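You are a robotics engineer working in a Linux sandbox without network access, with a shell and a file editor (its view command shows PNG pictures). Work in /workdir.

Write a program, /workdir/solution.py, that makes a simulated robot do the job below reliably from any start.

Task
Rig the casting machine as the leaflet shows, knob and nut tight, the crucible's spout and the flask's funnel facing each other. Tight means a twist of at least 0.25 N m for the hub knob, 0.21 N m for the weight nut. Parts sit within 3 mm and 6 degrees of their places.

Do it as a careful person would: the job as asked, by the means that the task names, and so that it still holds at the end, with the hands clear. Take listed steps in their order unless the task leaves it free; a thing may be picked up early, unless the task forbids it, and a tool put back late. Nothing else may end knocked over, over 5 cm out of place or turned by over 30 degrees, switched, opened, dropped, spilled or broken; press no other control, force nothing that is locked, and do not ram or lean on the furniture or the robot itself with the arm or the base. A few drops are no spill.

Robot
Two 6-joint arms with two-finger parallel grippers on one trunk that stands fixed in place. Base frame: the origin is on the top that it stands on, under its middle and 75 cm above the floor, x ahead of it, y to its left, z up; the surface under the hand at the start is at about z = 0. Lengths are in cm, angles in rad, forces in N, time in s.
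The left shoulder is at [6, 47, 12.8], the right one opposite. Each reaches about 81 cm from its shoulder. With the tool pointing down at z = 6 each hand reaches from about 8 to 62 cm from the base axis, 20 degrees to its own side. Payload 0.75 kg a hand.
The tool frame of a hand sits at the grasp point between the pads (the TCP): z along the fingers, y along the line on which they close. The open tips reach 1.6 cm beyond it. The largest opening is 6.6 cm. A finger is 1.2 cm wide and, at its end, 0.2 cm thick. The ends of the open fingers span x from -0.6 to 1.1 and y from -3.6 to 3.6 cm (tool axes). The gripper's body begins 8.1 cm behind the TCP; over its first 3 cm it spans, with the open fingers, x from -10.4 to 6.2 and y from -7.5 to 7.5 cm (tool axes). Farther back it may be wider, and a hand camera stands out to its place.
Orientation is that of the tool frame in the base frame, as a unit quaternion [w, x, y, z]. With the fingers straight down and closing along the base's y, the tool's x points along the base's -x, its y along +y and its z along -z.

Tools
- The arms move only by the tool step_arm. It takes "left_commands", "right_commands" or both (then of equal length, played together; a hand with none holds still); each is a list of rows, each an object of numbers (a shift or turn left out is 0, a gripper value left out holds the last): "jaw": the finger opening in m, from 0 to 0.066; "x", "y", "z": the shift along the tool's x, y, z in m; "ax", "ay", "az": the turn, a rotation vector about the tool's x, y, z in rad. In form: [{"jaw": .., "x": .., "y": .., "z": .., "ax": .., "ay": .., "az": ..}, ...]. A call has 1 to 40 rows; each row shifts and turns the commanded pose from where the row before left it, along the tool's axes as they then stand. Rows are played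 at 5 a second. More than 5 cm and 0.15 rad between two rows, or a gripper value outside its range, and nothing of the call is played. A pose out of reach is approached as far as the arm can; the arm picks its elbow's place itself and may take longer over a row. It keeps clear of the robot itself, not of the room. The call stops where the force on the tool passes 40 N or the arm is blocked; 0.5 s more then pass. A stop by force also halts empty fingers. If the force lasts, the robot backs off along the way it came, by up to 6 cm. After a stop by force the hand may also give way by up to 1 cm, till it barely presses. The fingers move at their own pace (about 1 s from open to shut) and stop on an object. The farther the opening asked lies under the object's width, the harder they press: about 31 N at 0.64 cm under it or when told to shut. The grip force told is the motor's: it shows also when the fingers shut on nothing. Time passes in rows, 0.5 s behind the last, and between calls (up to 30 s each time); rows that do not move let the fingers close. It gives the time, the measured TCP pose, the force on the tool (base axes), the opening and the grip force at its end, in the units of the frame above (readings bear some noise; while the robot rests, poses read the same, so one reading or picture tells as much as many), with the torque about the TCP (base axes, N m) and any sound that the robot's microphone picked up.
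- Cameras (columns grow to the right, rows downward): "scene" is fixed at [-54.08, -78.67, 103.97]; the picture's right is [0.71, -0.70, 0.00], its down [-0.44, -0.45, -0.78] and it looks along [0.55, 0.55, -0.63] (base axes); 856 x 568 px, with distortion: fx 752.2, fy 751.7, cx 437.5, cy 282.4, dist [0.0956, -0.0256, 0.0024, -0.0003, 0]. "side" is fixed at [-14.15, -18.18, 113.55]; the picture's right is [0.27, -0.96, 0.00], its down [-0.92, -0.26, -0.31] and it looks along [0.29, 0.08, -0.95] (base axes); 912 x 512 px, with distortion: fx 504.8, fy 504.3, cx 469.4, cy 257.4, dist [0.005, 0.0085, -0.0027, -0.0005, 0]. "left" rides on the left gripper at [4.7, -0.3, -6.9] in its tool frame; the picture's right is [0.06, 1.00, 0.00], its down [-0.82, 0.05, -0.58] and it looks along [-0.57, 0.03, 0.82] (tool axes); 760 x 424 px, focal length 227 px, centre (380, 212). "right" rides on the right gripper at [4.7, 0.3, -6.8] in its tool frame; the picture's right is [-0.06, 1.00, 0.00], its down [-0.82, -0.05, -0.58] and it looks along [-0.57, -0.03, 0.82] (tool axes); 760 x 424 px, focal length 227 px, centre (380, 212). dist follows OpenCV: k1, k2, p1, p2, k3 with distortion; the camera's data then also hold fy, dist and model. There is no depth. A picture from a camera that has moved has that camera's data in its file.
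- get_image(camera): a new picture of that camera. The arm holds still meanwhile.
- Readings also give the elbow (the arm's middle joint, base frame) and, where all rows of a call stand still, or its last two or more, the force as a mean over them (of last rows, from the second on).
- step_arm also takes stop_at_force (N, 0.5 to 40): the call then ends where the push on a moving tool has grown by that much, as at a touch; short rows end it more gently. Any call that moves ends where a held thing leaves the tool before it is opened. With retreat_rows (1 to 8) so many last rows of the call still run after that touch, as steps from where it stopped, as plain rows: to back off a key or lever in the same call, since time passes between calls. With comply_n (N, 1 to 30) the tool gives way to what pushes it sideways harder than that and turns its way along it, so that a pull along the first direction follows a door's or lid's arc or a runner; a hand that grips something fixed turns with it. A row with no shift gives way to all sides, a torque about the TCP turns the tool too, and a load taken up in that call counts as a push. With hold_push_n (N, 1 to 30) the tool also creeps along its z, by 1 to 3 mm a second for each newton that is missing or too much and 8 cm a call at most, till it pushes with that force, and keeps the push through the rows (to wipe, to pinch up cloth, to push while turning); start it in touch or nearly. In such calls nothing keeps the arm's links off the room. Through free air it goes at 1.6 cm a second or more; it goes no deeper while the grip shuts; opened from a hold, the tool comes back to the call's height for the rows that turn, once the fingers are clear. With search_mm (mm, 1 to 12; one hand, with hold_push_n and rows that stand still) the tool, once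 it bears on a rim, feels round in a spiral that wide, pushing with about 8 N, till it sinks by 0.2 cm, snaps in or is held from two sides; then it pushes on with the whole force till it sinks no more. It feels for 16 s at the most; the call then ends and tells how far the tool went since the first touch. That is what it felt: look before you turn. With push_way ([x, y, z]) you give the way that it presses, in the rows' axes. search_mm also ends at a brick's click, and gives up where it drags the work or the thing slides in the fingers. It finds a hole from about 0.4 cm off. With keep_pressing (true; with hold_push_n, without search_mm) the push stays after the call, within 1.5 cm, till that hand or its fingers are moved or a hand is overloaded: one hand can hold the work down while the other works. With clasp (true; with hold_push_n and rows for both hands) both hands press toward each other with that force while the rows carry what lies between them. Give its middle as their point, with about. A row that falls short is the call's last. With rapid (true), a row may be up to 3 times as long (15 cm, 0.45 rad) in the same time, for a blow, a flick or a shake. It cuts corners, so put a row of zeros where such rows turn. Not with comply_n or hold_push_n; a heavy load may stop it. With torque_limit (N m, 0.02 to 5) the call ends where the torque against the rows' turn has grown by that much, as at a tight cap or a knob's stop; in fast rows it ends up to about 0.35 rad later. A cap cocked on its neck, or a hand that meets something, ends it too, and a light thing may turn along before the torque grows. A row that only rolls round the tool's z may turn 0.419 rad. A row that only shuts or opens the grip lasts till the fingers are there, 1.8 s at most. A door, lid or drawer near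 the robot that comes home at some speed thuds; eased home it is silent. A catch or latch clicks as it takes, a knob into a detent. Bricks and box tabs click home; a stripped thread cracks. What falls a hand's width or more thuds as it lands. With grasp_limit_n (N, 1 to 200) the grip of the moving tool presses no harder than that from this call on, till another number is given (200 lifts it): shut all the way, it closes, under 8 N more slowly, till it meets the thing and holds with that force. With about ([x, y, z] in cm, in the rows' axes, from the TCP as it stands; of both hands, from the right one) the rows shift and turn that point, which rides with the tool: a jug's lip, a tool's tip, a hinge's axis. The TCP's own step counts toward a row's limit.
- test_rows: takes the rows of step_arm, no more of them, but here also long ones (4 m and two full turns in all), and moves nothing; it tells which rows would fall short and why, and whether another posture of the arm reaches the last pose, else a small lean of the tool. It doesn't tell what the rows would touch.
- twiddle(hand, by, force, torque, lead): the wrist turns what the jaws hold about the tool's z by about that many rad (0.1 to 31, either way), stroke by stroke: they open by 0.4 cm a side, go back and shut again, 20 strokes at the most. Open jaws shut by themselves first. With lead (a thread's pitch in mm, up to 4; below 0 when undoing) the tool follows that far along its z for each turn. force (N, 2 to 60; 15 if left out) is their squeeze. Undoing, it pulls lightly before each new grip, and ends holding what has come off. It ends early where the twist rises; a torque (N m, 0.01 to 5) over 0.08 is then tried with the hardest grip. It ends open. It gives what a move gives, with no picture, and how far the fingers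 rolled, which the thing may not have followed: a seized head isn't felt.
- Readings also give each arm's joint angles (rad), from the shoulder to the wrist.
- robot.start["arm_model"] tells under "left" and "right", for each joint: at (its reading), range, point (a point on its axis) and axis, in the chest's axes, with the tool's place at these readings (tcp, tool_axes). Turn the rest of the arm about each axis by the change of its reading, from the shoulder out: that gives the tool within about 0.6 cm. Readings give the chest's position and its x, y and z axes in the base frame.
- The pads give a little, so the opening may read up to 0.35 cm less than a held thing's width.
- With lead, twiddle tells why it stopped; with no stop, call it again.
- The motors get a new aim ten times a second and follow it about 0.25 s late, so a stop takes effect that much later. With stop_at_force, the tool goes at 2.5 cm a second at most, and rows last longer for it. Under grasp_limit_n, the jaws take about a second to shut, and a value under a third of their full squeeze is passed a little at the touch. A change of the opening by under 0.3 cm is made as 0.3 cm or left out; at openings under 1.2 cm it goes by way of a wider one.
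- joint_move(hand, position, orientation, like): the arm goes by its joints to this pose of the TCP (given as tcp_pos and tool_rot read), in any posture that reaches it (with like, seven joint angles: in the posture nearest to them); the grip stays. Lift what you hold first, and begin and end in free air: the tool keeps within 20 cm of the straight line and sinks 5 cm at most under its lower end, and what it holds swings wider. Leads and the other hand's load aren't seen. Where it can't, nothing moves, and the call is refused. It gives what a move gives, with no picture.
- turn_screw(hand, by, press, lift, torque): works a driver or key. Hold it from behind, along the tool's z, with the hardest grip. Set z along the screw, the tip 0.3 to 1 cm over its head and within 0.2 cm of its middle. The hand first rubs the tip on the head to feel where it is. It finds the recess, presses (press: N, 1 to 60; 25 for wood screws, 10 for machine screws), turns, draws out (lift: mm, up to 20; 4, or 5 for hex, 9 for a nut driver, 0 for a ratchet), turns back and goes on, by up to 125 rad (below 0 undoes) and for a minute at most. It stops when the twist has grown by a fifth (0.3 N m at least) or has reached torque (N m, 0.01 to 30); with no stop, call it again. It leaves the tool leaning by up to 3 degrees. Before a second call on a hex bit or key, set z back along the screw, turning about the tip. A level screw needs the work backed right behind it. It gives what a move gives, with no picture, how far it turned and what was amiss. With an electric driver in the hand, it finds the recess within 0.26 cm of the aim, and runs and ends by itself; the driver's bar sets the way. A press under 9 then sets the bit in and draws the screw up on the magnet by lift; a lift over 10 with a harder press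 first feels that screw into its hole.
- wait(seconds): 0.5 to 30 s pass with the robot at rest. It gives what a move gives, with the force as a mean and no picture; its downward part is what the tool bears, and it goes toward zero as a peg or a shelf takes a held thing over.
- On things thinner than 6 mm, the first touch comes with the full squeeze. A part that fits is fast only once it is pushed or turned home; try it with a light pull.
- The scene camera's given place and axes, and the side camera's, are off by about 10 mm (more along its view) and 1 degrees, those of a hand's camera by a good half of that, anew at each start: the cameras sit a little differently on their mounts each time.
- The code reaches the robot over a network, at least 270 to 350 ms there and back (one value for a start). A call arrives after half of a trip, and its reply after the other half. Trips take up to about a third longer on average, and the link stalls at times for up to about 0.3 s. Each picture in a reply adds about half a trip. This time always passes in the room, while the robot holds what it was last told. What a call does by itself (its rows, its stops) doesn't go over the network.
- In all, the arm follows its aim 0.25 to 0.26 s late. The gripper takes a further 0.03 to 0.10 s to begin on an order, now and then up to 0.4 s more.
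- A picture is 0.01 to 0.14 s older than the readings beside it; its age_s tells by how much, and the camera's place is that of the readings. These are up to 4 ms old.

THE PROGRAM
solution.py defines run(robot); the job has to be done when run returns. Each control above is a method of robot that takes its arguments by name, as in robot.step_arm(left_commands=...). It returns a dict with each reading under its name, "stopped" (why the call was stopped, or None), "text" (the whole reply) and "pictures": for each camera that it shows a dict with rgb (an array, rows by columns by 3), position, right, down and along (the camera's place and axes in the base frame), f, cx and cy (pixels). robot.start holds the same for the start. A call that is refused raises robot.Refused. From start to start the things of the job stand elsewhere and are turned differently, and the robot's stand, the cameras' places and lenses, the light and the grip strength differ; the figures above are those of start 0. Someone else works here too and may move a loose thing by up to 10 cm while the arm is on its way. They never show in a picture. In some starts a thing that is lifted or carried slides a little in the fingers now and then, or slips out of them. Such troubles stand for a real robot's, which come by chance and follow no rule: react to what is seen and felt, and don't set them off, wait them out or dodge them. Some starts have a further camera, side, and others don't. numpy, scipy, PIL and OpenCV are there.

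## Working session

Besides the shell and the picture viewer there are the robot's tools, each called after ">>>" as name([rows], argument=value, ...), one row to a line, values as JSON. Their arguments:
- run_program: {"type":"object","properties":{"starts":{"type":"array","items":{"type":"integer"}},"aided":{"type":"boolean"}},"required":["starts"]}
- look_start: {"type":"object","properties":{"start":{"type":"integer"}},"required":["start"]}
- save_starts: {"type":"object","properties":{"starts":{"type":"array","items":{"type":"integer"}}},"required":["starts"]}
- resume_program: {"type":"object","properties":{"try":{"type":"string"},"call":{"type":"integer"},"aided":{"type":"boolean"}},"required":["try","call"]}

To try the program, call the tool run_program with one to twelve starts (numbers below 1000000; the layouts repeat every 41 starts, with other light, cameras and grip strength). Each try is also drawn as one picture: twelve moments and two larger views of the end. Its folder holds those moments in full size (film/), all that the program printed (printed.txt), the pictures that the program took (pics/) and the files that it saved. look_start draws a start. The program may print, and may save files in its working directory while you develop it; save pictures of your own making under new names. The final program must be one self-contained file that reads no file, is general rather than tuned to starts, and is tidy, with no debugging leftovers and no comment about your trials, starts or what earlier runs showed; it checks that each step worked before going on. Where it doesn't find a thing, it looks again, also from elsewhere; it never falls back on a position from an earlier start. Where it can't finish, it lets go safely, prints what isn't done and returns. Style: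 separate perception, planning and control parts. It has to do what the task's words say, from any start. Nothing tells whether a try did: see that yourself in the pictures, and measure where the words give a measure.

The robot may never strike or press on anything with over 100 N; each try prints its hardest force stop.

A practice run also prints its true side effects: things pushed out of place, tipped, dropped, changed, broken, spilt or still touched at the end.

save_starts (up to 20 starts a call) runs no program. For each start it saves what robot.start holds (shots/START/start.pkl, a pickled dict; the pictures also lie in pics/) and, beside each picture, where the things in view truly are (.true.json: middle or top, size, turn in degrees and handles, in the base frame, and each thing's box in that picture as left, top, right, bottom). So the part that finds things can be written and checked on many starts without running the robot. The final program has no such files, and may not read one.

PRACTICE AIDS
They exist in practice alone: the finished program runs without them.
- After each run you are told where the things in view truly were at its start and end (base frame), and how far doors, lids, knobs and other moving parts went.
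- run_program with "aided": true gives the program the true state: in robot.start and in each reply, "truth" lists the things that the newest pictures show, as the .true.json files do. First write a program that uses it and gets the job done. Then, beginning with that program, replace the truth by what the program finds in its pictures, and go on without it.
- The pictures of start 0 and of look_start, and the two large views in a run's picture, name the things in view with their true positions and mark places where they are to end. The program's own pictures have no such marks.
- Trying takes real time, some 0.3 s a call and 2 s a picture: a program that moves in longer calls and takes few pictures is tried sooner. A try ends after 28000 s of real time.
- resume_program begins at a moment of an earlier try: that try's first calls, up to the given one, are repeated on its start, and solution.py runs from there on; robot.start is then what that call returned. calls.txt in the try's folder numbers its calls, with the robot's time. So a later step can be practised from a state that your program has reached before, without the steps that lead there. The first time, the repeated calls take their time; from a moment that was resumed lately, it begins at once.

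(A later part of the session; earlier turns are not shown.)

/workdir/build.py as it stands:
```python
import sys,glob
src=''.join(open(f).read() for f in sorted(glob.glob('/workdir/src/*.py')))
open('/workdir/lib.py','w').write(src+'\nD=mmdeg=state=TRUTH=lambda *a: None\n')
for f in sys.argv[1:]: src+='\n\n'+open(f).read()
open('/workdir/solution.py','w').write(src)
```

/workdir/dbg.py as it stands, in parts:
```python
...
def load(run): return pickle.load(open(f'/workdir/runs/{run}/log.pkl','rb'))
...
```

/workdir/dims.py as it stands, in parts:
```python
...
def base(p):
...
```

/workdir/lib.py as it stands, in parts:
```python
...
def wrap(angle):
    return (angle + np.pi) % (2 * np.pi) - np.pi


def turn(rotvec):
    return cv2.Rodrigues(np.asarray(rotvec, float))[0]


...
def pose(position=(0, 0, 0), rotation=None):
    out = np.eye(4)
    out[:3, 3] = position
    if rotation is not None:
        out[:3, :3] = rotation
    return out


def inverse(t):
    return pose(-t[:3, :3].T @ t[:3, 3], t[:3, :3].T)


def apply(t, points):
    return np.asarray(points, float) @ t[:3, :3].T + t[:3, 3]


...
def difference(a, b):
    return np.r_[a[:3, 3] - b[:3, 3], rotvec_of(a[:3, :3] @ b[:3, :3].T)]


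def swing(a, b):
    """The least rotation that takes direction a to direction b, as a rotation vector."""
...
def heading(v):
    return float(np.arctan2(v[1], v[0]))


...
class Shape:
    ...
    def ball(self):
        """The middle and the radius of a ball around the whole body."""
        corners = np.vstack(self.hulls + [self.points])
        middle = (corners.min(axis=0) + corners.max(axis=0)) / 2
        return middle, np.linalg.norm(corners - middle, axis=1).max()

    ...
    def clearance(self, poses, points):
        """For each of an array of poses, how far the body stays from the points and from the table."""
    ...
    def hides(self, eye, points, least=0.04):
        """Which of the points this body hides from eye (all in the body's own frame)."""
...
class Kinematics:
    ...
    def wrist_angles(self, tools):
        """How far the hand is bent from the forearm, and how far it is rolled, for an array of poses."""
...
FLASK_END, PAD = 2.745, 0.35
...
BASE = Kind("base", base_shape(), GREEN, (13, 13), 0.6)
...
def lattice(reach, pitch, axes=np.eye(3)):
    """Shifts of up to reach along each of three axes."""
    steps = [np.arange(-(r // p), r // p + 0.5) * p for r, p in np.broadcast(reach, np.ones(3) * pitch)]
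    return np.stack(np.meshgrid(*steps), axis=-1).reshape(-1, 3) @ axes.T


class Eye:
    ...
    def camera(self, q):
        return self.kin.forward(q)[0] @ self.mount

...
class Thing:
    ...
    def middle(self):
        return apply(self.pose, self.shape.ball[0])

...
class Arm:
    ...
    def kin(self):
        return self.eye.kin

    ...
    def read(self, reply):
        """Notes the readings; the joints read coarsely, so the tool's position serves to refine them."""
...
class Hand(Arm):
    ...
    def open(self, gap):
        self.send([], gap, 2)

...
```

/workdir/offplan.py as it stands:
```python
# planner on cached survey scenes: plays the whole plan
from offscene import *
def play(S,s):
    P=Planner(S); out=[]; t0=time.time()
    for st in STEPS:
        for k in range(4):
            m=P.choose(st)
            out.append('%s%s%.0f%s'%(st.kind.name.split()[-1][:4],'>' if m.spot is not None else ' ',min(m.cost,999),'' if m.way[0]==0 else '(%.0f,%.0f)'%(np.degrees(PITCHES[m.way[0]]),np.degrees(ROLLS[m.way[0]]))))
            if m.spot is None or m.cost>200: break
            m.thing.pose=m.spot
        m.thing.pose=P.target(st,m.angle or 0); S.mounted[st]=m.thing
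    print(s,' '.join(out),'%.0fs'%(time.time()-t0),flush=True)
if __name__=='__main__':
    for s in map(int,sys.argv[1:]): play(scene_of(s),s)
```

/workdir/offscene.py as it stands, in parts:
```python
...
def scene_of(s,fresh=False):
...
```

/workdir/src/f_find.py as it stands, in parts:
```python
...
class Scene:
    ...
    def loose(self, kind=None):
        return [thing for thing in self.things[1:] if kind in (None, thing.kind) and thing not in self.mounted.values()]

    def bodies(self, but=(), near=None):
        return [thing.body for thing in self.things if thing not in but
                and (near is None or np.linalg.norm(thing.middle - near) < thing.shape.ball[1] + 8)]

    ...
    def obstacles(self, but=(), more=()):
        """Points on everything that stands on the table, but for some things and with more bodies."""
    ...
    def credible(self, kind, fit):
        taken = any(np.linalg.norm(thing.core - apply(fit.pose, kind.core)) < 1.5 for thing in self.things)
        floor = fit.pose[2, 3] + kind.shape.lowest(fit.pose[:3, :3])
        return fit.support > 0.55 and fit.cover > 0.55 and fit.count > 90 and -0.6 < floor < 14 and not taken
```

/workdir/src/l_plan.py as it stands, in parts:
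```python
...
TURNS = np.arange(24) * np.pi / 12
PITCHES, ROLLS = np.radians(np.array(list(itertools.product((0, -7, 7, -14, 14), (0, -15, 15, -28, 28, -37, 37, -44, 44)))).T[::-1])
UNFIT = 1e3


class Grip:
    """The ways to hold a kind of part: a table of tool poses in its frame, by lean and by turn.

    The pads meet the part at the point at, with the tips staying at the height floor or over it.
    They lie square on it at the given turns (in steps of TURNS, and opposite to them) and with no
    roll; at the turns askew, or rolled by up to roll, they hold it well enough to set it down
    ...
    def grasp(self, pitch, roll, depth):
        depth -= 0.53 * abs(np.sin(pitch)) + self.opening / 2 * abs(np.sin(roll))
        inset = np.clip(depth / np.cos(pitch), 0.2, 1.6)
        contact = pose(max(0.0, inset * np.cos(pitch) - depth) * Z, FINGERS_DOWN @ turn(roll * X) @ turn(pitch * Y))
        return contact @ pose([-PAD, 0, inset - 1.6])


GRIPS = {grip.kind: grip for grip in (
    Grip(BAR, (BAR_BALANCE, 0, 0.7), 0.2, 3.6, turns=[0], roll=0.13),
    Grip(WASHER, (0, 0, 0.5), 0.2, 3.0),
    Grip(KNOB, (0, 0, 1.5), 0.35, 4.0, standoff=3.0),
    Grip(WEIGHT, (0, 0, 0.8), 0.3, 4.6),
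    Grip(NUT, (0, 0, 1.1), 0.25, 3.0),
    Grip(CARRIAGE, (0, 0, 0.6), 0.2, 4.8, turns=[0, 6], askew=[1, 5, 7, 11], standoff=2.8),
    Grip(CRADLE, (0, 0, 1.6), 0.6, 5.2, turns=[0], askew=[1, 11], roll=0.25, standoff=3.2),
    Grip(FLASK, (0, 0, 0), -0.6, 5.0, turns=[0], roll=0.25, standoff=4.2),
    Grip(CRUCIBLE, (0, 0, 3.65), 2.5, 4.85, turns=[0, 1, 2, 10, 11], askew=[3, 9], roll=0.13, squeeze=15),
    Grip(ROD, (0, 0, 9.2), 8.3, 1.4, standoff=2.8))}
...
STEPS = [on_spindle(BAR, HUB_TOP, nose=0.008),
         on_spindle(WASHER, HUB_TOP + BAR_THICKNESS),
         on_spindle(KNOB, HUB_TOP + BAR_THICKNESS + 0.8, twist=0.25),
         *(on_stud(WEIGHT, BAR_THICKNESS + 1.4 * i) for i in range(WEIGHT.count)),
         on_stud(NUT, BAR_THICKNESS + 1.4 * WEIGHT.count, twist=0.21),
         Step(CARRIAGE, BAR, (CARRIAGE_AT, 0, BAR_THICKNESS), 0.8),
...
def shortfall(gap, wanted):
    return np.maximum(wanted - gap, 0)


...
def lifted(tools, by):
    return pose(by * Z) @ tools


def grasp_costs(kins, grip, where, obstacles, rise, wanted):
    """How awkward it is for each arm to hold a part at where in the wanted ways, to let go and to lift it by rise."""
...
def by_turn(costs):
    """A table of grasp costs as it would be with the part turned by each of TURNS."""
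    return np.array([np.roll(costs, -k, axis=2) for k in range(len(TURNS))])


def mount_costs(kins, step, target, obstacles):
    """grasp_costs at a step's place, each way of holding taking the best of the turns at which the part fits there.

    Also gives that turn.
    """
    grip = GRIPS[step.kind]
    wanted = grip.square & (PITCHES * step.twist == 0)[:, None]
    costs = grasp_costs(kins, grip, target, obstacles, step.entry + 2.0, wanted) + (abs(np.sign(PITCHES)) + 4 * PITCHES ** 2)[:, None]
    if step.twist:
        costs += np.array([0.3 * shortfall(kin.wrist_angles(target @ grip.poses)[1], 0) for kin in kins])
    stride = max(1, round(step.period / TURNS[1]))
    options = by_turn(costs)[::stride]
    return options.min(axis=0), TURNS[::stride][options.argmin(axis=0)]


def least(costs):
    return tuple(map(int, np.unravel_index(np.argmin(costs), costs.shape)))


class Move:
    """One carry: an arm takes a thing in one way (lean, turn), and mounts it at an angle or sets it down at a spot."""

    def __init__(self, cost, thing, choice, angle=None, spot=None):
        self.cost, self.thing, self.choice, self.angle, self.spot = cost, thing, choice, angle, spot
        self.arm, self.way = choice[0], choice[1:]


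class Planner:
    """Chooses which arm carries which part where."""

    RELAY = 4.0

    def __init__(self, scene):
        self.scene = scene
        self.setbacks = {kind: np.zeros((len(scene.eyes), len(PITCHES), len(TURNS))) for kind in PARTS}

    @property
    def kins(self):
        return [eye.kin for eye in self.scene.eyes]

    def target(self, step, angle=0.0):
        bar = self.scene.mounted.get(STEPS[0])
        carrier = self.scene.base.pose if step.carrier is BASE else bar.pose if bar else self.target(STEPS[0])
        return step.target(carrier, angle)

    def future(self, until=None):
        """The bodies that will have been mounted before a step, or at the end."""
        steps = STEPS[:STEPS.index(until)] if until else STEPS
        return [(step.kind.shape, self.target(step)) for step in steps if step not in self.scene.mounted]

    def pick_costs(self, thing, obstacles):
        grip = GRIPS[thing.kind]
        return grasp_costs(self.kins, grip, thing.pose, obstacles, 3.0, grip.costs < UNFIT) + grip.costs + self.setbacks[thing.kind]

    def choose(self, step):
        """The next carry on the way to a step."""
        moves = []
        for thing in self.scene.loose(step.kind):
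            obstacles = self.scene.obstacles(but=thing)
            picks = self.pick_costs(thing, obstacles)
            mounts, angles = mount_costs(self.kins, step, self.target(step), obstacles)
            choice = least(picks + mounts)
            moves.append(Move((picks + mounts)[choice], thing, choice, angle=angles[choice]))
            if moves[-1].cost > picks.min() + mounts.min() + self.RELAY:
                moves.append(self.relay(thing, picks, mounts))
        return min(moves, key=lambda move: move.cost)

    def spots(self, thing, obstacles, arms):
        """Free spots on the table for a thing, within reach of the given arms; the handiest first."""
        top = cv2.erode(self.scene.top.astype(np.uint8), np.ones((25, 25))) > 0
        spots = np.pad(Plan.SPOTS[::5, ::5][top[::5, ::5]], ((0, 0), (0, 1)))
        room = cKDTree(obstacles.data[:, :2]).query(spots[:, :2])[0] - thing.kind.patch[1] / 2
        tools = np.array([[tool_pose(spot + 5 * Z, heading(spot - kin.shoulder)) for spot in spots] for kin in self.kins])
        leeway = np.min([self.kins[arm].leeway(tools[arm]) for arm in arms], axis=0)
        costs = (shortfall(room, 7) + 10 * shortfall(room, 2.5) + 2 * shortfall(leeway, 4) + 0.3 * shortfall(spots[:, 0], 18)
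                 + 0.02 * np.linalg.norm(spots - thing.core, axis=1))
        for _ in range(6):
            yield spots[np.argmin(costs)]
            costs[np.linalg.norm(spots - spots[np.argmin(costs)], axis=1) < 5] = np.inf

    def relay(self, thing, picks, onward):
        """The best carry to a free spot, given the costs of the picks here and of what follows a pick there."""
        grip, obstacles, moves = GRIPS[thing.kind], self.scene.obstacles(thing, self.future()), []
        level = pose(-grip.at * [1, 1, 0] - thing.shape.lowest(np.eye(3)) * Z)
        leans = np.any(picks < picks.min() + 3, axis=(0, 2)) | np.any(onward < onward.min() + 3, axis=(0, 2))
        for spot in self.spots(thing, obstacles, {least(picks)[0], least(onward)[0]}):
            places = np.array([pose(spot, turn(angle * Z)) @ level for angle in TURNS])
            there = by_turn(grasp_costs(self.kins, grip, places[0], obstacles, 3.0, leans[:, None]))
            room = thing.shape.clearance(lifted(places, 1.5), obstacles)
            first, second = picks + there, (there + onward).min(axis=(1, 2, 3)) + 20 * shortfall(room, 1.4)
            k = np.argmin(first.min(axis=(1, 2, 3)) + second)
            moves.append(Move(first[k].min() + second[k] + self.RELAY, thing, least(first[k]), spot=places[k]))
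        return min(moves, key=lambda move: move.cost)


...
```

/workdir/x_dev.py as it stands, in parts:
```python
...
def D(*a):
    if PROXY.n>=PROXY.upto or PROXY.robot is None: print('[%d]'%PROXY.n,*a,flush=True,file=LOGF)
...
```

```bash
cd /workdir && python3 - <<'EOF'
def sub(path, old, new, count=1):
    s=open(path).read()
    assert s.count(old)>=1, (path, old)
    open(path,'w').write(s.replace(old,new) if count==0 else s.replace(old,new,count))
sub('src/f_find.py','''        return fit.support > 0.55 and fit.cover > 0.55 and fit.count > 90 and -0.6 < floor < 14 and not taken''',
'''        shown = fit.support > 0.55 and fit.count > 90 or fit.support > 0.46 and fit.count > 400 and fit.cover > 0.8
        return shown and fit.cover > 0.55 and -0.6 < floor < 14 and not taken''')

# ---------------- planner
sub('src/l_plan.py','''        return contact @ pose([-PAD, 0, inset - 1.6])

''','''        return contact @ pose([-PAD, 0, inset - 1.6])

    def nearest(self, hold, among=True):
        """The way of holding that is most like a hold (the part's pose in the tool's frame)."""
        return least(np.where(among, -np.einsum("...ij,ji", self.poses[..., :3, :3], hold[:3, :3]), UNFIT))

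    def squared(self, hold):
        """A hold as it is once the pads have turned the part square to them and drawn it to their middle."""
        across = hold[:3, :3] @ self.poses[self.nearest(hold, self.square)][:3, 1]
        contact = apply(hold, self.at)
        return pose(contact * [1, 0, 1], turn(swing(across, Y))) @ pose(-contact) @ hold

''')
sub('src/l_plan.py','''def least(costs):
    return tuple(map(int, np.unravel_index(np.argmin(costs), costs.shape)))


''','')
sub('src/l_plan.py','''UNFIT = 1e3

''','''UNFIT = 1e3
LENS = np.array([4.7, 0, -6.9, 1])


def least(costs):
    return tuple(map(int, np.unravel_index(np.argmin(costs), costs.shape)))

''')
s=open('src/l_plan.py').read()
a=s.index('def mount_costs'); b=s.index('class Move')
s=s[:a]+'''def blindness(step, target, bodies):
    """For each way of holding, the share of a step's entry that the bodies hide from the hand's camera."""
    hover = lifted(target, step.entry + 0.6)
    lenses = (hover @ GRIPS[step.kind].poses @ LENS)[..., :3]
    hidden = [np.any([shape.hides(apply(inverse(where), spot), apply(inverse(where), lenses.reshape(-1, 3)))
                      for shape, where in bodies], axis=0)
              for spot in hover[:3, 3] + lattice((0.7, 0.7, 0), 0.7)]
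    return np.mean(hidden, axis=0).reshape(lenses.shape[:2])


def mount_costs(kins, step, target, obstacles, bodies):
    """grasp_costs at a step's place, each way of holding taking the best of the turns at which the part fits there.

    Also gives that turn.
    """
    grip = GRIPS[step.kind]
    wanted = grip.square & (PITCHES * step.twist == 0)[:, None]
    costs = grasp_costs(kins, grip, target, obstacles, step.entry + 2.0, wanted) + (abs(np.sign(PITCHES)) + 4 * PITCHES ** 2)[:, None]
    costs += 12 * blindness(step, target, bodies)
    if step.twist:
        costs += np.array([0.3 * shortfall(kin.wrist_angles(target @ grip.poses)[1], 0) for kin in kins])
    stride = max(1, round(step.period / TURNS[1]))
    options = by_turn(costs)[::stride]
    return options.min(axis=0), TURNS[::stride][options.argmin(axis=0)]


'''+s[b:]
a=s.index('class Move'); b=s.index('    def spots')
s=s[:a]+'''class Move:
    """One carry: an arm takes a thing in one way (lean, turn), and mounts it at an angle or sets it down at a spot."""

    def __init__(self, cost, thing, choice, angle=None, spot=None):
        self.cost, self.thing, self.choice, self.angle, self.spot = cost, thing, choice, angle, spot
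        self.arm, self.way = choice[0], choice[1:]


def cheapest(moves):
    return min(moves, key=lambda move: move.cost)


class Planner:
    """Chooses which arm carries which part where."""

    RELAY = 4.0

    def __init__(self, scene):
        self.scene, self.setbacks = scene, {}

    @property
    def kins(self):
        return [eye.kin for eye in self.scene.eyes]

    def pending(self, kind=None):
        return [step for step in STEPS if step not in self.scene.mounted and kind in (None, step.kind)]

    def target(self, step, angle=0.0):
        bar = self.scene.mounted.get(STEPS[0])
        carrier = self.scene.base.pose if step.carrier is BASE else bar.pose if bar else self.target(STEPS[0])
        return step.target(carrier, angle)

    def future(self, until=None):
        """The bodies that will have been mounted before a step, or at the end."""
        return [(step.kind.shape, self.target(step)) for step in itertools.takewhile(lambda step: step is not until, self.pending())]

    def offset(self, step, where):
        """How far a part at where lies from a step's place, and the turn in which it comes nearest to that place."""
        angle = heading((inverse(self.target(step)) @ where)[:3, 0])
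        angle = step.period * round(angle / step.period) if step.period else angle
        return difference(where, self.target(step, angle)), angle

    def guided(self, step, where):
        """Whether a part at where has entered a step's place, and only has to go home."""
        off = self.offset(step, where)[0]
        return np.hypot(*off[:2]) < 0.3 + step.shove and -0.3 < off[2] < step.entry - 0.1 and np.linalg.norm(off[3:]) < 0.1

    def seated(self, step, where):
        off = self.offset(step, where)[0]
        return np.linalg.norm(off[:3]) < 0.25 and np.linalg.norm(off[3:]) < 0.09

    def rise(self, thing):
        """How far a thing has to be lifted to be free."""
        return max([3.0] + [self.target(step)[2, 3] + step.entry + 1.5 - thing.pose[2, 3] for step in STEPS
                            if np.linalg.norm((self.target(step) - thing.pose)[:2, 3]) < 1.5])

    def note_setback(self, move):
        """Makes the ways of taking a thing that are like a failed one dearer."""
        likeness = np.outer(np.exp(-np.hypot(PITCHES - PITCHES[move.way[0]], ROLLS - ROLLS[move.way[0]]) / 0.3),
                            np.exp(-abs(wrap(TURNS - TURNS[move.way[1]])) / 0.5))
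        self.setbacks.setdefault(move.thing, np.zeros((len(self.kins), *likeness.shape)))[move.arm] += 2 * likeness

    def pick_costs(self, thing, gone=(), more=()):
        """grasp_costs where a thing lies, with some other things gone and more bodies there."""
        grip, gone = GRIPS[thing.kind], [thing, *gone]
        costs = grasp_costs(self.kins, grip, thing.pose, self.scene.obstacles(gone, more), self.rise(thing), grip.costs < UNFIT)
        over = [apply(other.pose, other.shape.skin) for other in self.scene.loose() if other not in gone]
        over += [apply(where, shape.skin) for shape, where in more] + [[-9 * Z]]
        lift = thing.shape.clearance(np.array([lifted(thing.pose, by) for by in (1, 2, 3)]), cKDTree(np.vstack(over))).min()
        return costs + grip.costs + self.setbacks.get(thing, 0) + 15 * (lift < -0.25)

    def mount_costs(self, step, thing):
        """mount_costs for a thing as they will be when its step comes."""
        future = self.future(step)
        earlier = [other for other in self.scene.loose() if other is thing or self.order(other) < STEPS.index(step)]
        return mount_costs(self.kins, step, self.target(step), self.scene.obstacles(earlier, future), self.scene.bodies(earlier) + future)

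    def order(self, thing):
        """The number of the last step that may take a thing."""
        return max(i for i, step in enumerate(STEPS) if step.kind is thing.kind)

    def choose(self, step):
        """The next carry on the way to a step."""
        moves = []
        for thing in self.scene.loose(step.kind):
            picks, (mounts, angles) = self.pick_costs(thing), self.mount_costs(step, thing)
            if self.guided(step, thing.pose):
                angle = self.offset(step, thing.pose)[1]
                choice = least(picks + UNFIT * ~GRIPS[step.kind].square + UNFIT * abs(PITCHES * step.twist)[:, None])
                return Move(picks[choice], thing, choice, angle=angle)
            choice = least(picks + mounts)
            moves.append(Move((picks + mounts)[choice], thing, choice, angle=angles[choice]))
            if moves[-1].cost > picks.min() + mounts.min() + self.RELAY:
                moves.append(self.relay(thing, picks, mounts))
        return step is STEPS[0] and self.rescue() or self.unblocked(cheapest(moves))

    def rescue(self):
        """A carry that takes a part from where the rigged machine would stand in the hand's way, if there is one."""
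        for thing in self.scene.loose():
            earlier = [other for other in self.scene.loose() if self.order(other) < self.order(thing)]
            then = self.pick_costs(thing, earlier, self.future(STEPS[self.order(thing)])).min()
            if then > self.RELAY and then > self.pick_costs(thing, earlier).min() + self.RELAY:
                move = self.unblocked(self.aside(thing))
                D("  rescue", thing.kind.name, "%.1f %.1f" % (then, move.cost), move.thing.kind.name)
                if move.cost < then:
                    return move
        return None

    def unblocked(self, move, depth=2):
        """A move, or one that first takes away a part that hinders it."""
        thing, moves = move.thing, [move]
        near = [other for other in self.scene.loose() if other is not thing
                and np.linalg.norm(other.middle - thing.middle) < other.shape.ball[1] + thing.shape.ball[1] + 8]
        if depth and move.cost > self.RELAY and near:
            hindered, free = self.pick_costs(thing).min(), self.pick_costs(thing, near).min()
            for other in near if hindered > free + self.RELAY else ():
                gain = max(hindered - self.pick_costs(thing, [other]).min(),
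                           0.5 * (self.pick_costs(thing, set(near) - {other}).min() - free))
                if gain > self.RELAY:
                    moves.append(self.unblocked(self.aside(other), depth - 1))
                    moves[-1].cost += move.cost - gain
        return cheapest(moves)

    def aside(self, thing, picks=None):
        """The best carry of a thing to a free spot, from where it can be mounted later."""
        mounts = self.mount_costs(self.pending(thing.kind)[0], thing)[0]
        return self.relay(thing, self.pick_costs(thing) if picks is None else picks, mounts - mounts.min())

    def resting_place(self, arm, thing, hold):
        """A free spot for what an arm holds."""
        picks = np.full((len(self.kins), *GRIPS[thing.kind].costs.shape), UNFIT)
        picks[arm][GRIPS[thing.kind].nearest(hold)] = 0
        return self.aside(thing, picks).spot

'''+s[b:]
s=s.replace("self.scene.obstacles(thing, self.future())","self.scene.obstacles([thing], self.future())")
s=s.replace("        return min(moves, key=lambda move: move.cost)\n\n\ndef viewpoints","        return cheapest(moves)\n\n\ndef viewpoints")
open('src/l_plan.py','w').write(s)
EOF
python3 build.py x_dev.py; cat offscene.py; (./py offplan.py 0 2 3 5 6 > /tmp/o1.txt 2>&1 & ./py offplan.py 10 11 15 16 22 29 > /tmp/o2.txt 2>&1; wait) ; cat /tmp/o1.txt /tmp/o2.txt
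```

```text
# builds scenes from survey logs and caches them
from off import *
import sys,os
def scene_of(s,fresh=False):
    f='runs/010_start%d/scene.pkl'%s; d=load('010_start%d'%s); eyes,shots=shots_of(d)
    S=Scene(list(eyes.values()))
    if fresh or not os.path.exists(f):
        for E in eyes.values(): E.find_table_tint([v for v in shots if v.eye is E])
        S.find_base(shots); S.find_top(shots)
        for k in range(3):
            if not S.find_parts(shots,S.missing(),[0,0.35,0.7,1.1,1.57] if k else [0,0.35]) and k: break
            S.refine(shots)
        S.heights=clutter(shots,S.things,S.top)
        pickle.dump(([(t.kind.name,t.pose) for t in S.things],S.top,S.heights,[E.errors for E in S.eyes]),open(f,'wb'))
    th,S.top,S.heights,errs=pickle.load(open(f,'rb')); K={k.name:k for k in PARTS+(BASE,)}
    S.things=[Thing(K[n],T) for n,T in th]; S.base=S.things[0]
    for E,e in zip(S.eyes,errs): E.nudge(e-E.errors)
    return S
if __name__=='__main__':
    for s in map(int,sys.argv[1:]): scene_of(s,True)
0 arm 1 wash 1 knob 2 weig 0 weig 1 weig 3(-15,0) nut 3 carr 4 crad>14(44,14) crad 0 flas 1 cruc 2(-15,0) rod 1 5s
2 arm>4 arm>10(15,-7) arm 1 wash 1 knob 1 weig 1 weig 2(15,0) weig 2(15,0) nut 2 carr 3(15,0) crad 0 flas 0 cruc 2(-15,0) rod 0 11s
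3 arm 1 wash 5(15,0) knob>5 knob 0 weig 0 weig 3 weig 4(-28,0) nut 1 carr 4(15,0) crad 0 flas 2(15,0) cruc 1 rod 3(-28,0) 7s
5 arm>6 arm 1 wash 1 knob 2 weig 0 weig 1 weig 1 nut 1 carr 2(15,0) crad 7(15,0) flas 0 cruc 2(15,0) rod 2(15,0) 8s
6 arm>6(15,0) arm 1 wash 1 knob>6(37,0) knob 0 weig 1 weig 2 weig 4(-28,0) nut 999 carr 3(15,0) crad 1 flas 0 cruc 2(-15,0) rod 1 8s
10 arm 1 wash 1 knob 0 weig 0 weig 1 weig 2(15,0) nut 1 carr 2 crad 0 flas>8(15,7) flas 0 cruc 2(-15,0) rod 1 6s
11 arm>4 arm 2(15,0) wash 3(15,0) knob 1 weig 0 weig 2 weig 4(-28,0) nut 1 carr 2(15,0) crad 0 flas 2 cruc 0 rod 2(15,0) 9s
15 arm>6(15,0) arm>4 arm>47(44,0) arm 4(-15,0) wash 3(15,0) knob>5 knob 1 weig 1 weig 2(15,0) weig 2(15,0) nut 2 carr 3 crad 0 flas 0 cruc 0 rod 3(-28,0) 11s
16 arm>4(-15,0) arm>12(28,7) arm 1 wash 3(15,0) knob 0 weig 0 weig 1 weig 4(28,0) nut>7(28,0) nut 1 carr 2(15,0) crad 2(15,0) flas 0 cruc 2(-15,0) rod 1 11s
22 arm 3(15,0) wash 8(-44,0) knob 0 weig 0 weig 1 weig 3(15,0) nut 1 carr 3 crad>7(-28,0) crad 0 flas>10(0,7) flas 0 cruc 0 rod 0 6s
29 arm>4(-15,0) arm 1 wash 6(37,0) knob 0 weig 1 weig 4(15,0) weig 8 nut 1 carr 1 crad>9(-28,-7) crad 0 flas 0 cruc>4 cruc 0 rod 0 6s
```

```bash
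cd /workdir && sed -i "s/(st.kind.name.split()\[-1\]\[:4\]/(m.thing.kind.name.split()[-1][:4]/; s/range(4)/range(7)/" offplan.py && cat > /tmp/t.py <<'EOF'
from offplan import *
import lib
lib.D=print
for s in (6,15):
    S=scene_of(s); P=Planner(S)
    for t in S.loose():
        c=P.pick_costs(t); c0=P.pick_costs(t,S.loose())
        print(s,t.kind.name,t.pose[:3,3],'z axis',t.pose[:3,2],'%.1f'%c.min(),least(c),'alone %.1f'%c0.min())
    play(S,s)
EOF
./py /tmp/t.py
```

```text
6 casting arm [21.01 -0.98  0.93] z axis [-0.14  0.14  0.98] 0.1 (0, 0, 0) alone 0.1
6 weight [34.   21.54 -0.03] z axis [-0. -0.  1.] 0.5 (0, 0, 18) alone 0.5
6 weight [45.37 22.24 -0.12] z axis [-0.01  0.    1.  ] 0.7 (0, 0, 11) alone 0.7
6 weight [47.67 13.03 -0.07] z axis [-0.01  0.    1.  ] 0.7 (0, 2, 12) alone 0.7
6 carriage [ 45.41 -13.81  -0.06] z axis [-0.  0.  1.] 0.7 (1, 0, 12) alone 0.7
6 stop rod [43.18 41.48  1.05] z axis [ 0. -0.  1.] 0.0 (0, 0, 0) alone 0.0
6 crucible [ 26.39 -34.2    0.  ] z axis [0.   0.01 1.  ] 0.0 (1, 0, 0) alone 0.0
6 hub knob [10.24 33.85  0.13] z axis [0. 0. 1.] 0.9 (0, 6, 21) alone 0.9
6 washer [37.42 14.36  0.47] z axis [0.01 0.37 0.93] 0.3 (0, 1, 7) alone 0.2
6 weight nut [20.69 40.44  1.07] z axis [-0.8   0.3   0.52] 1000.1 (0, 7, 10) alone 1000.1
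6 cradle [ 11.92 -24.65  -0.1 ] z axis [ 0. -0.  1.] 0.7 (1, 2, 0) alone 0.7
6 flask [ 40.39 -30.54   2.55] z axis [-0.1   0.04  0.99] 0.0 (1, 0, 0) alone 0.0
  rescue washer 36.6 5.6 washer
6 wash>6(15,0) arm 1 wash 1 knob>6(37,0) knob 0 weig 1 weig 2 weig 4(-28,0) nut 999 carr 3(15,0) crad 1 flas 0 cruc 2(-15,0) rod 1 8s
15 casting arm [16.29  0.98 -0.05] z axis [-0.   -0.01  1.  ] 2.5 (1, 1, 12) alone 2.5
15 weight [ 9.76 22.58  0.06] z axis [0.01 0.   1.  ] 0.4 (0, 2, 1) alone 0.4
15 weight [45.39  5.15 -0.03] z axis [-0.01  0.    1.  ] 0.6 (0, 2, 10) alone 0.6
15 weight [55.44 23.01  0.05] z axis [-0.01  0.    1.  ] 0.8 (0, 4, 5) alone 0.7
15 carriage [ 24.24 -38.38  -0.15] z axis [-0.  0.  1.] 2.2 (1, 2, 12) alone 2.2
15 stop rod [45.7  20.78  1.07] z axis [-0. -0.  1.] 0.0 (0, 0, 1) alone 0.0
15 crucible [ 40.05 -37.32  -0.11] z axis [-0.  0.  1.] 0.0 (1, 0, 0) alone 0.0
15 cradle [ 42.34 -16.51  -0.09] z axis [-0. -0.  1.] 0.0 (1, 0, 0) alone 0.0
15 flask [ 25.76 -19.17   2.45] z axis [0.01 0.   1.  ] 0.0 (1, 0, 0) alone 0.0
15 washer [19.44 28.12  0.1 ] z axis [ 0. -0.  1.] 0.4 (0, 0, 22) alone 0.4
15 weight nut [35.12 10.03  1.37] z axis [-0.09 -1.    0.01] 31.1 (1, 8, 5) alone 31.1
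15 hub knob [33.25 40.14  0.21] z axis [-0. -0.  1.] 0.0 (0, 0, 0) alone 0.0
  rescue weight 12.8 5.7 weight
  rescue cradle 12.1 4.0 cradle
  rescue weight nut 76.7 47.5 weight nut
15 weig>6(15,0) crad>4 nut>47(44,0) arm 4(-15,0) wash 3(15,0) knob>5 knob 1 weig 1 weig 2(15,0) weig 2(15,0) nut 2 carr 3 crad 0 flas 0 cruc 0 rod 3(-28,0) 9s
```

```bash
cd /workdir && python3 - <<'EOF'
import json,glob
for s in range(40):
    T={}
    for f in glob.glob('shots/%d/pics/*.true.json'%s)+glob.glob('shots/%d/*.true.json'%s):
        d=json.load(open(f))
        d=d if isinstance(d,list) else d.get('things',d)
        for t in d:
            if t.get('tilt',0)>2: T[t['name'],tuple(t['centre'])]=t['tilt']
    T={k:v for k,v in T.items() if 'leaflet' not in k[0]}
    if T: print(s,[(k[0],k[1],v) for k,v in T.items()])
EOF
```

```text
0 [('hub knob', (28.8, 30.5, 1.5), 44), ('weight nut', (30.4, 10.9, 1.2), 40)]
1 [('casting arm', (19.5, -11.1, 4.4), 3)]
5 [('counterweight', (22.1, -2.3, 1.7), 19)]
6 [('casting arm', (21.3, 1.3, 4.5), 12), ('thick washer', (37.2, 14.9, 0.9), 23), ('weight nut', (19.7, 41.2, 1.3), 53)]
8 [('casting arm', (16.8, -9.6, 4.6), 3)]
9 [('casting arm', (28.5, -1.3, 4.5), 5)]
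10 [('plaster flask', (27.0, 7.4, 2.5), 125), ('hub knob', (21.7, 27.2, 1.2), 5)]
11 [('plaster flask', (27.7, 1.5, 2.5), 61), ('weight nut', (37.8, 39.2, 1.0), 15)]
12 [('casting arm', (28.3, 4.2, 4.1), 19)]
14 [('casting arm', (20.2, -11.7, 4.8), 4), ('counterweight', (41.1, 3.3, 1.5), 24)]
15 [('weight nut', (34.3, 9.2, 1.4), 90)]
16 [('casting arm', (47.2, 9.6, 4.0), 13), ('counterweight', (23.9, 18.3, 1.5), 21)]
17 [('casting arm', (23.6, 8.6, 4.7), 6)]
19 [('casting arm', (16.4, 11.3, 4.7), 4)]
20 [('casting arm', (15.0, -4.3, 4.7), 13)]
21 [('weight nut', (32.4, 13.1, 1.2), 36)]
22 [('plaster flask', (44.9, 10.1, 2.5), 152)]
23 [('casting arm', (29.0, -3.5, 4.7), 6), ('counterweight', (46.0, 0.7, 1.1), 11)]
24 [('casting arm', (17.5, -1.6, 4.7), 15)]
25 [('plaster flask', (47.4, 10.4, 2.5), 94)]
27 [('plaster flask', (49.5, -9.1, 2.5), 177)]
32 [('casting arm', (28.2, 2.6, 4.5), 3)]
34 [('casting arm', (16.3, -1.6, 4.1), 24), ('counterweight', (27.2, -6.4, 1.4), 20), ('weight nut', (23.5, 9.0, 0.9), 10)]
35 [('casting arm', (17.2, -3.3, 4.1), 20)]
37 [('plaster flask', (44.9, 1.2, 2.5), 113)]
38 [('counterweight', (34.0, 26.0, 1.6), 27)]
```

```bash
cd /workdir && grep -h -E "mounted|placed" runs/025_start1[01]/log.txt | grep -B1 placed | grep -v "^--" | sed -E 's/ +/ /g; s/array//g' | cut -c1-170 | head -44
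```

```text
[103] mounted [('0.79', ([-0.5, 0.2, 1.7, 3.3, -0.2, -0.2])), ('0.79', ([-0.5, 0.2, 1.8, 3.3, -0.2, -0.2])), ('0.88', ([-0.5, 0.2, 2.4, 4. , -0.3, -0.2]))]
[103] placed casting arm [-0.5 0.2 2.4 4. -0.3 -0.2] ('truth', [37.4, 4.5, 10.0], -90.0, 4)
[156] mounted [('0.58', ([ 0.3, -0.2, 1.2, 3.5, -1.6, -0. ])), ('0.58', ([ 0.4, -0.6, 1.9, 2.5, -1.7, 0. ])), ('0.58', ([ 0.2, -0.8, 2.7, 2.8, -1.2, -0. ]))]
[156] placed washer [ 0.3 -0.2 1.2 3.5 -1.6 -0. ] ('truth', [37.5, 6.4, 8.0], 93.0, 4)
[283] mounted [('0.64', ([-0.4, 0.1, 0.5, -0.1, -0.2, 0. ])), ('0.64', ([ -0.4, 0.1, 0.4, -0. , -0. , -30.6])), ('0.64', ([-0.4, 0.1, 0.3, -0.1, -0.2, -0. ]))]
[283] placed hub knob [-0.4 0.1 0.5 -0.1 -0.2 0. ] ('truth', [37.5, 6.5, 9.3], -160.0, 0)
[339] mounted [('0.79', ([-0.4, -0.4, 0.6, -2.8, 2.3, 0. ])), ('0.79', ([-0.4, -0.5, 0.6, -2.9, 2.3, -0.2])), ('0.80', ([-0.4, -0.4, 0.6, -2.7, 2.3, 0. ]))]
[339] placed weight [-0.4 -0.4 0.6 -2.8 2.3 0. ] ('truth', [37.6, 18.0, 8.1], 140.0, 0)
[388] mounted [('0.63', ([-1. , 0.9, 1.7, -1.1, -0. , -0. ])), ('0.64', ([-1.1, 0.9, 1.8, -1. , 0.2, 0.1])), ('0.64', ([-1.2, 1.1, 2.1, -0.8, 0.3, 0. ]))]
[388] placed weight [-1. 0.9 1.7 -1.1 -0. -0. ] ('truth', [37.6, 18.0, 9.5], 157.0, 0)
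[463] mounted [('0.73', ([ 1.2, -0.1, 1.9, -1.1, -4.1, 0.1])), ('0.69', ([ 0.1, -0.3, 1.4, -2.5, 2.3, -0.1])), ('0.74', ([ 1.5, -0. , 2.4, -0.8, -5.7, 0. ]))]
[463] placed weight [ 1.2 -0.1 1.9 -1.1 -4.1 0.1] ('truth', [37.7, 18.0, 10.9], -143.0, 0)
[586] mounted [('0.73', ([-0.2, 0.4, 0.8, -1.2, 1.3, -0. ])), ('0.75', ([ -0.1, 0.6, 1. , -1.1, 0.9, -32. ])), ('0.75', ([-0.2, 0.6, 1.1, -0.8, 1.4, -0. ]))]
[586] placed weight nut [-0.2 0.4 0.8 -1.2 1.3 -0. ] ('truth', [37.6, 18.0, 12.4], -159.0, 0)
[630] mounted [('0.75', ([ 0.4, 0.5, -0.1, -1. , -0.3, 0.2])), ('0.75', ([ 0.4, 0.5, -0.1, -1. , -0.3, 0.2])), ('0.75', ([ 0.4, 0.5, -0.1, -1. , -0.4, 0.2]))]
[630] placed carriage [ 0.4 0.5 -0.1 -1. -0.3 0.2] ('truth', [37.4, -0.6, 8.3], 90.0, 0)
[677] mounted [('0.78', ([ 0.1, 0.3, -0.1, -0.1, 0.4, -0.4])), ('0.77', ([ 0.1, 0.3, -0.1, -0.2, 0.4, -0.4])), ('0.77', ([ 0.1, 0.3, -0.1, -0.4, 0.4, -0.3]))]
[677] placed cradle [ 0.1 0.3 -0.1 -0.1 0.4 -0.4] ('truth', [37.4, -7.6, 8.8], -91.0, 0)
[729] mounted [('0.64', ([ 0.2, 0.8, 0.8, -0.9, 0. , -0.4])), ('0.60', ([ 0.5, 0.4, 3.6, -1.6, -5.8, -0.6])), ('0.54', ([ 0.5, 0.3, 3.2, -1.9, -0.8, -0.6]))]
[729] placed flask [ 0.2 0.8 0.8 -0.9 0. -0.4] ('truth', [37.4, -7.9, 11.0], -91.0, 129)
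[798] mounted [('0.76', ([ 0.2, -0.2, -0.4, -0.1, -0.2, -0.1])), ('0.76', ([ 0.2, -0.2, -0.4, -0.1, -0.1, -0.1])), ('0.75', ([ 0.2, -0.2, -0.4, -0.1, -0.2, -0.1]))]
[798] placed crucible [ 0.2 -0.2 -0.4 -0.1 -0.2 -0.1] ('truth', [37.4, -1.3, 10.2], -91.0, 0)
[859] mounted [('0.41', ([-0.1, 0.4, 0.6, -0.3, -1.2, 0. ])), ('0.34', ([ 1.8, -3.1, -7. , -0.6, -0.8, -0.4])), ('0.35', ([-3.1, 1.7, -1.4, 0.3, 0.2, -0. ]))]
[859] placed stop rod [-0.1 0.4 0.6 -0.3 -1.2 0. ] ('truth', [35.7, 1.7, 3.8], -117.0, 89)
[115] mounted [('0.77', ([0.2, 0.2, 2.8, 4. , 0.3, 0.4])), ('0.77', ([0.2, 0.2, 2.8, 4. , 0.3, 0.4])), ('0.77', ([0.2, 0.2, 2.9, 4. , 0.3, 0.4]))]
[115] placed casting arm [0.2 0.2 2.8 4. 0.3 0.4] ('truth', [37.5, -0.5, 10.0], -90.0, 4)
[165] mounted [('0.68', ([ 0.2, -0.7, -1.7, 1.4, -0.5, 0. ])), ('0.67', ([ 0.1, 0.4, 0.2, 11.1, -0.1, 0.5])), ('0.68', ([ 0.2, -0.8, -1.9, 0.7, -0.6, -0. ]))]
[165] placed washer [ 0.2 -0.7 -1.7 1.4 -0.5 0. ] ('truth', [37.5, 1.4, 7.9], -157.0, 2)
[309] mounted [('0.59', ([-0.8, -0.1, 0.6, 0.4, -0.7, -0. ])), ('0.59', ([-0.7, -0.1, 0.6, 0.4, -0.8, -8.4])), ('0.59', ([-0.8, -0.1, 0.6, 0.5, -0.6, -0. ]))]
[309] placed hub knob [-0.8 -0.1 0.6 0.4 -0.7 -0. ] ('truth', [37.5, 1.5, 9.3], -45.0, 0)
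[376] mounted [('0.68', ([ 0.5, -0.4, 0.6, -1. , -0.6, 0. ])), ('0.71', ([ 0.8, -0.4, 1. , 1.3, -2.7, 0.1])), ('0.67', ([ 0.6, -0.4, 0.7, -0.9, -0.7, 0. ]))]
[376] placed weight [ 0.5 -0.4 0.6 -1. -0.6 0. ] ('truth', [37.6, 13.0, 8.1], 47.0, 0)
[448] mounted [('0.59', ([ 0.4, -0.1, 0.5, -1.4, 1.1, 0. ])), ('0.59', ([ 0.5, -0.2, 0.7, -1.7, 0.6, -0.1])), ('0.56', ([ 0.3, -0.6, 1.5, -0.4, 4.7, -0. ]))]
[448] placed weight [ 0.4 -0.1 0.5 -1.4 1.1 0. ] ('truth', [37.6, 13.0, 9.5], -78.0, 0)
[529] mounted [('0.68', ([-1.3, -0.4, 0.5, -0.1, -1.2, -0. ])), ('0.67', ([-1.1, -0.4, 0.4, -0. , -1.3, -0.6])), ('0.67', ([-1.4, -0.4, 0.6, -0.1, -1.1, -0. ]))]
[529] placed weight [-1.3 -0.4 0.5 -0.1 -1.2 -0. ] ('truth', [37.6, 13.0, 10.9], 10.0, 0)
[646] mounted [('0.66', ([ 0.2, 0.6, 0.7, 1.7, -0.1, 0. ])), ('0.76', ([ 0.3, 0.2, 1.6, -2. , -3.1, -20.1])), ('0.60', ([ 1.1, -0.3, -0.7, 0.3, -2.7, -0. ]))]
[646] placed weight nut [ 0.3 0.2 1.6 -2. -3.1 -20.1] ('truth', [37.6, 13.0, 12.4], 78.0, 0)
```

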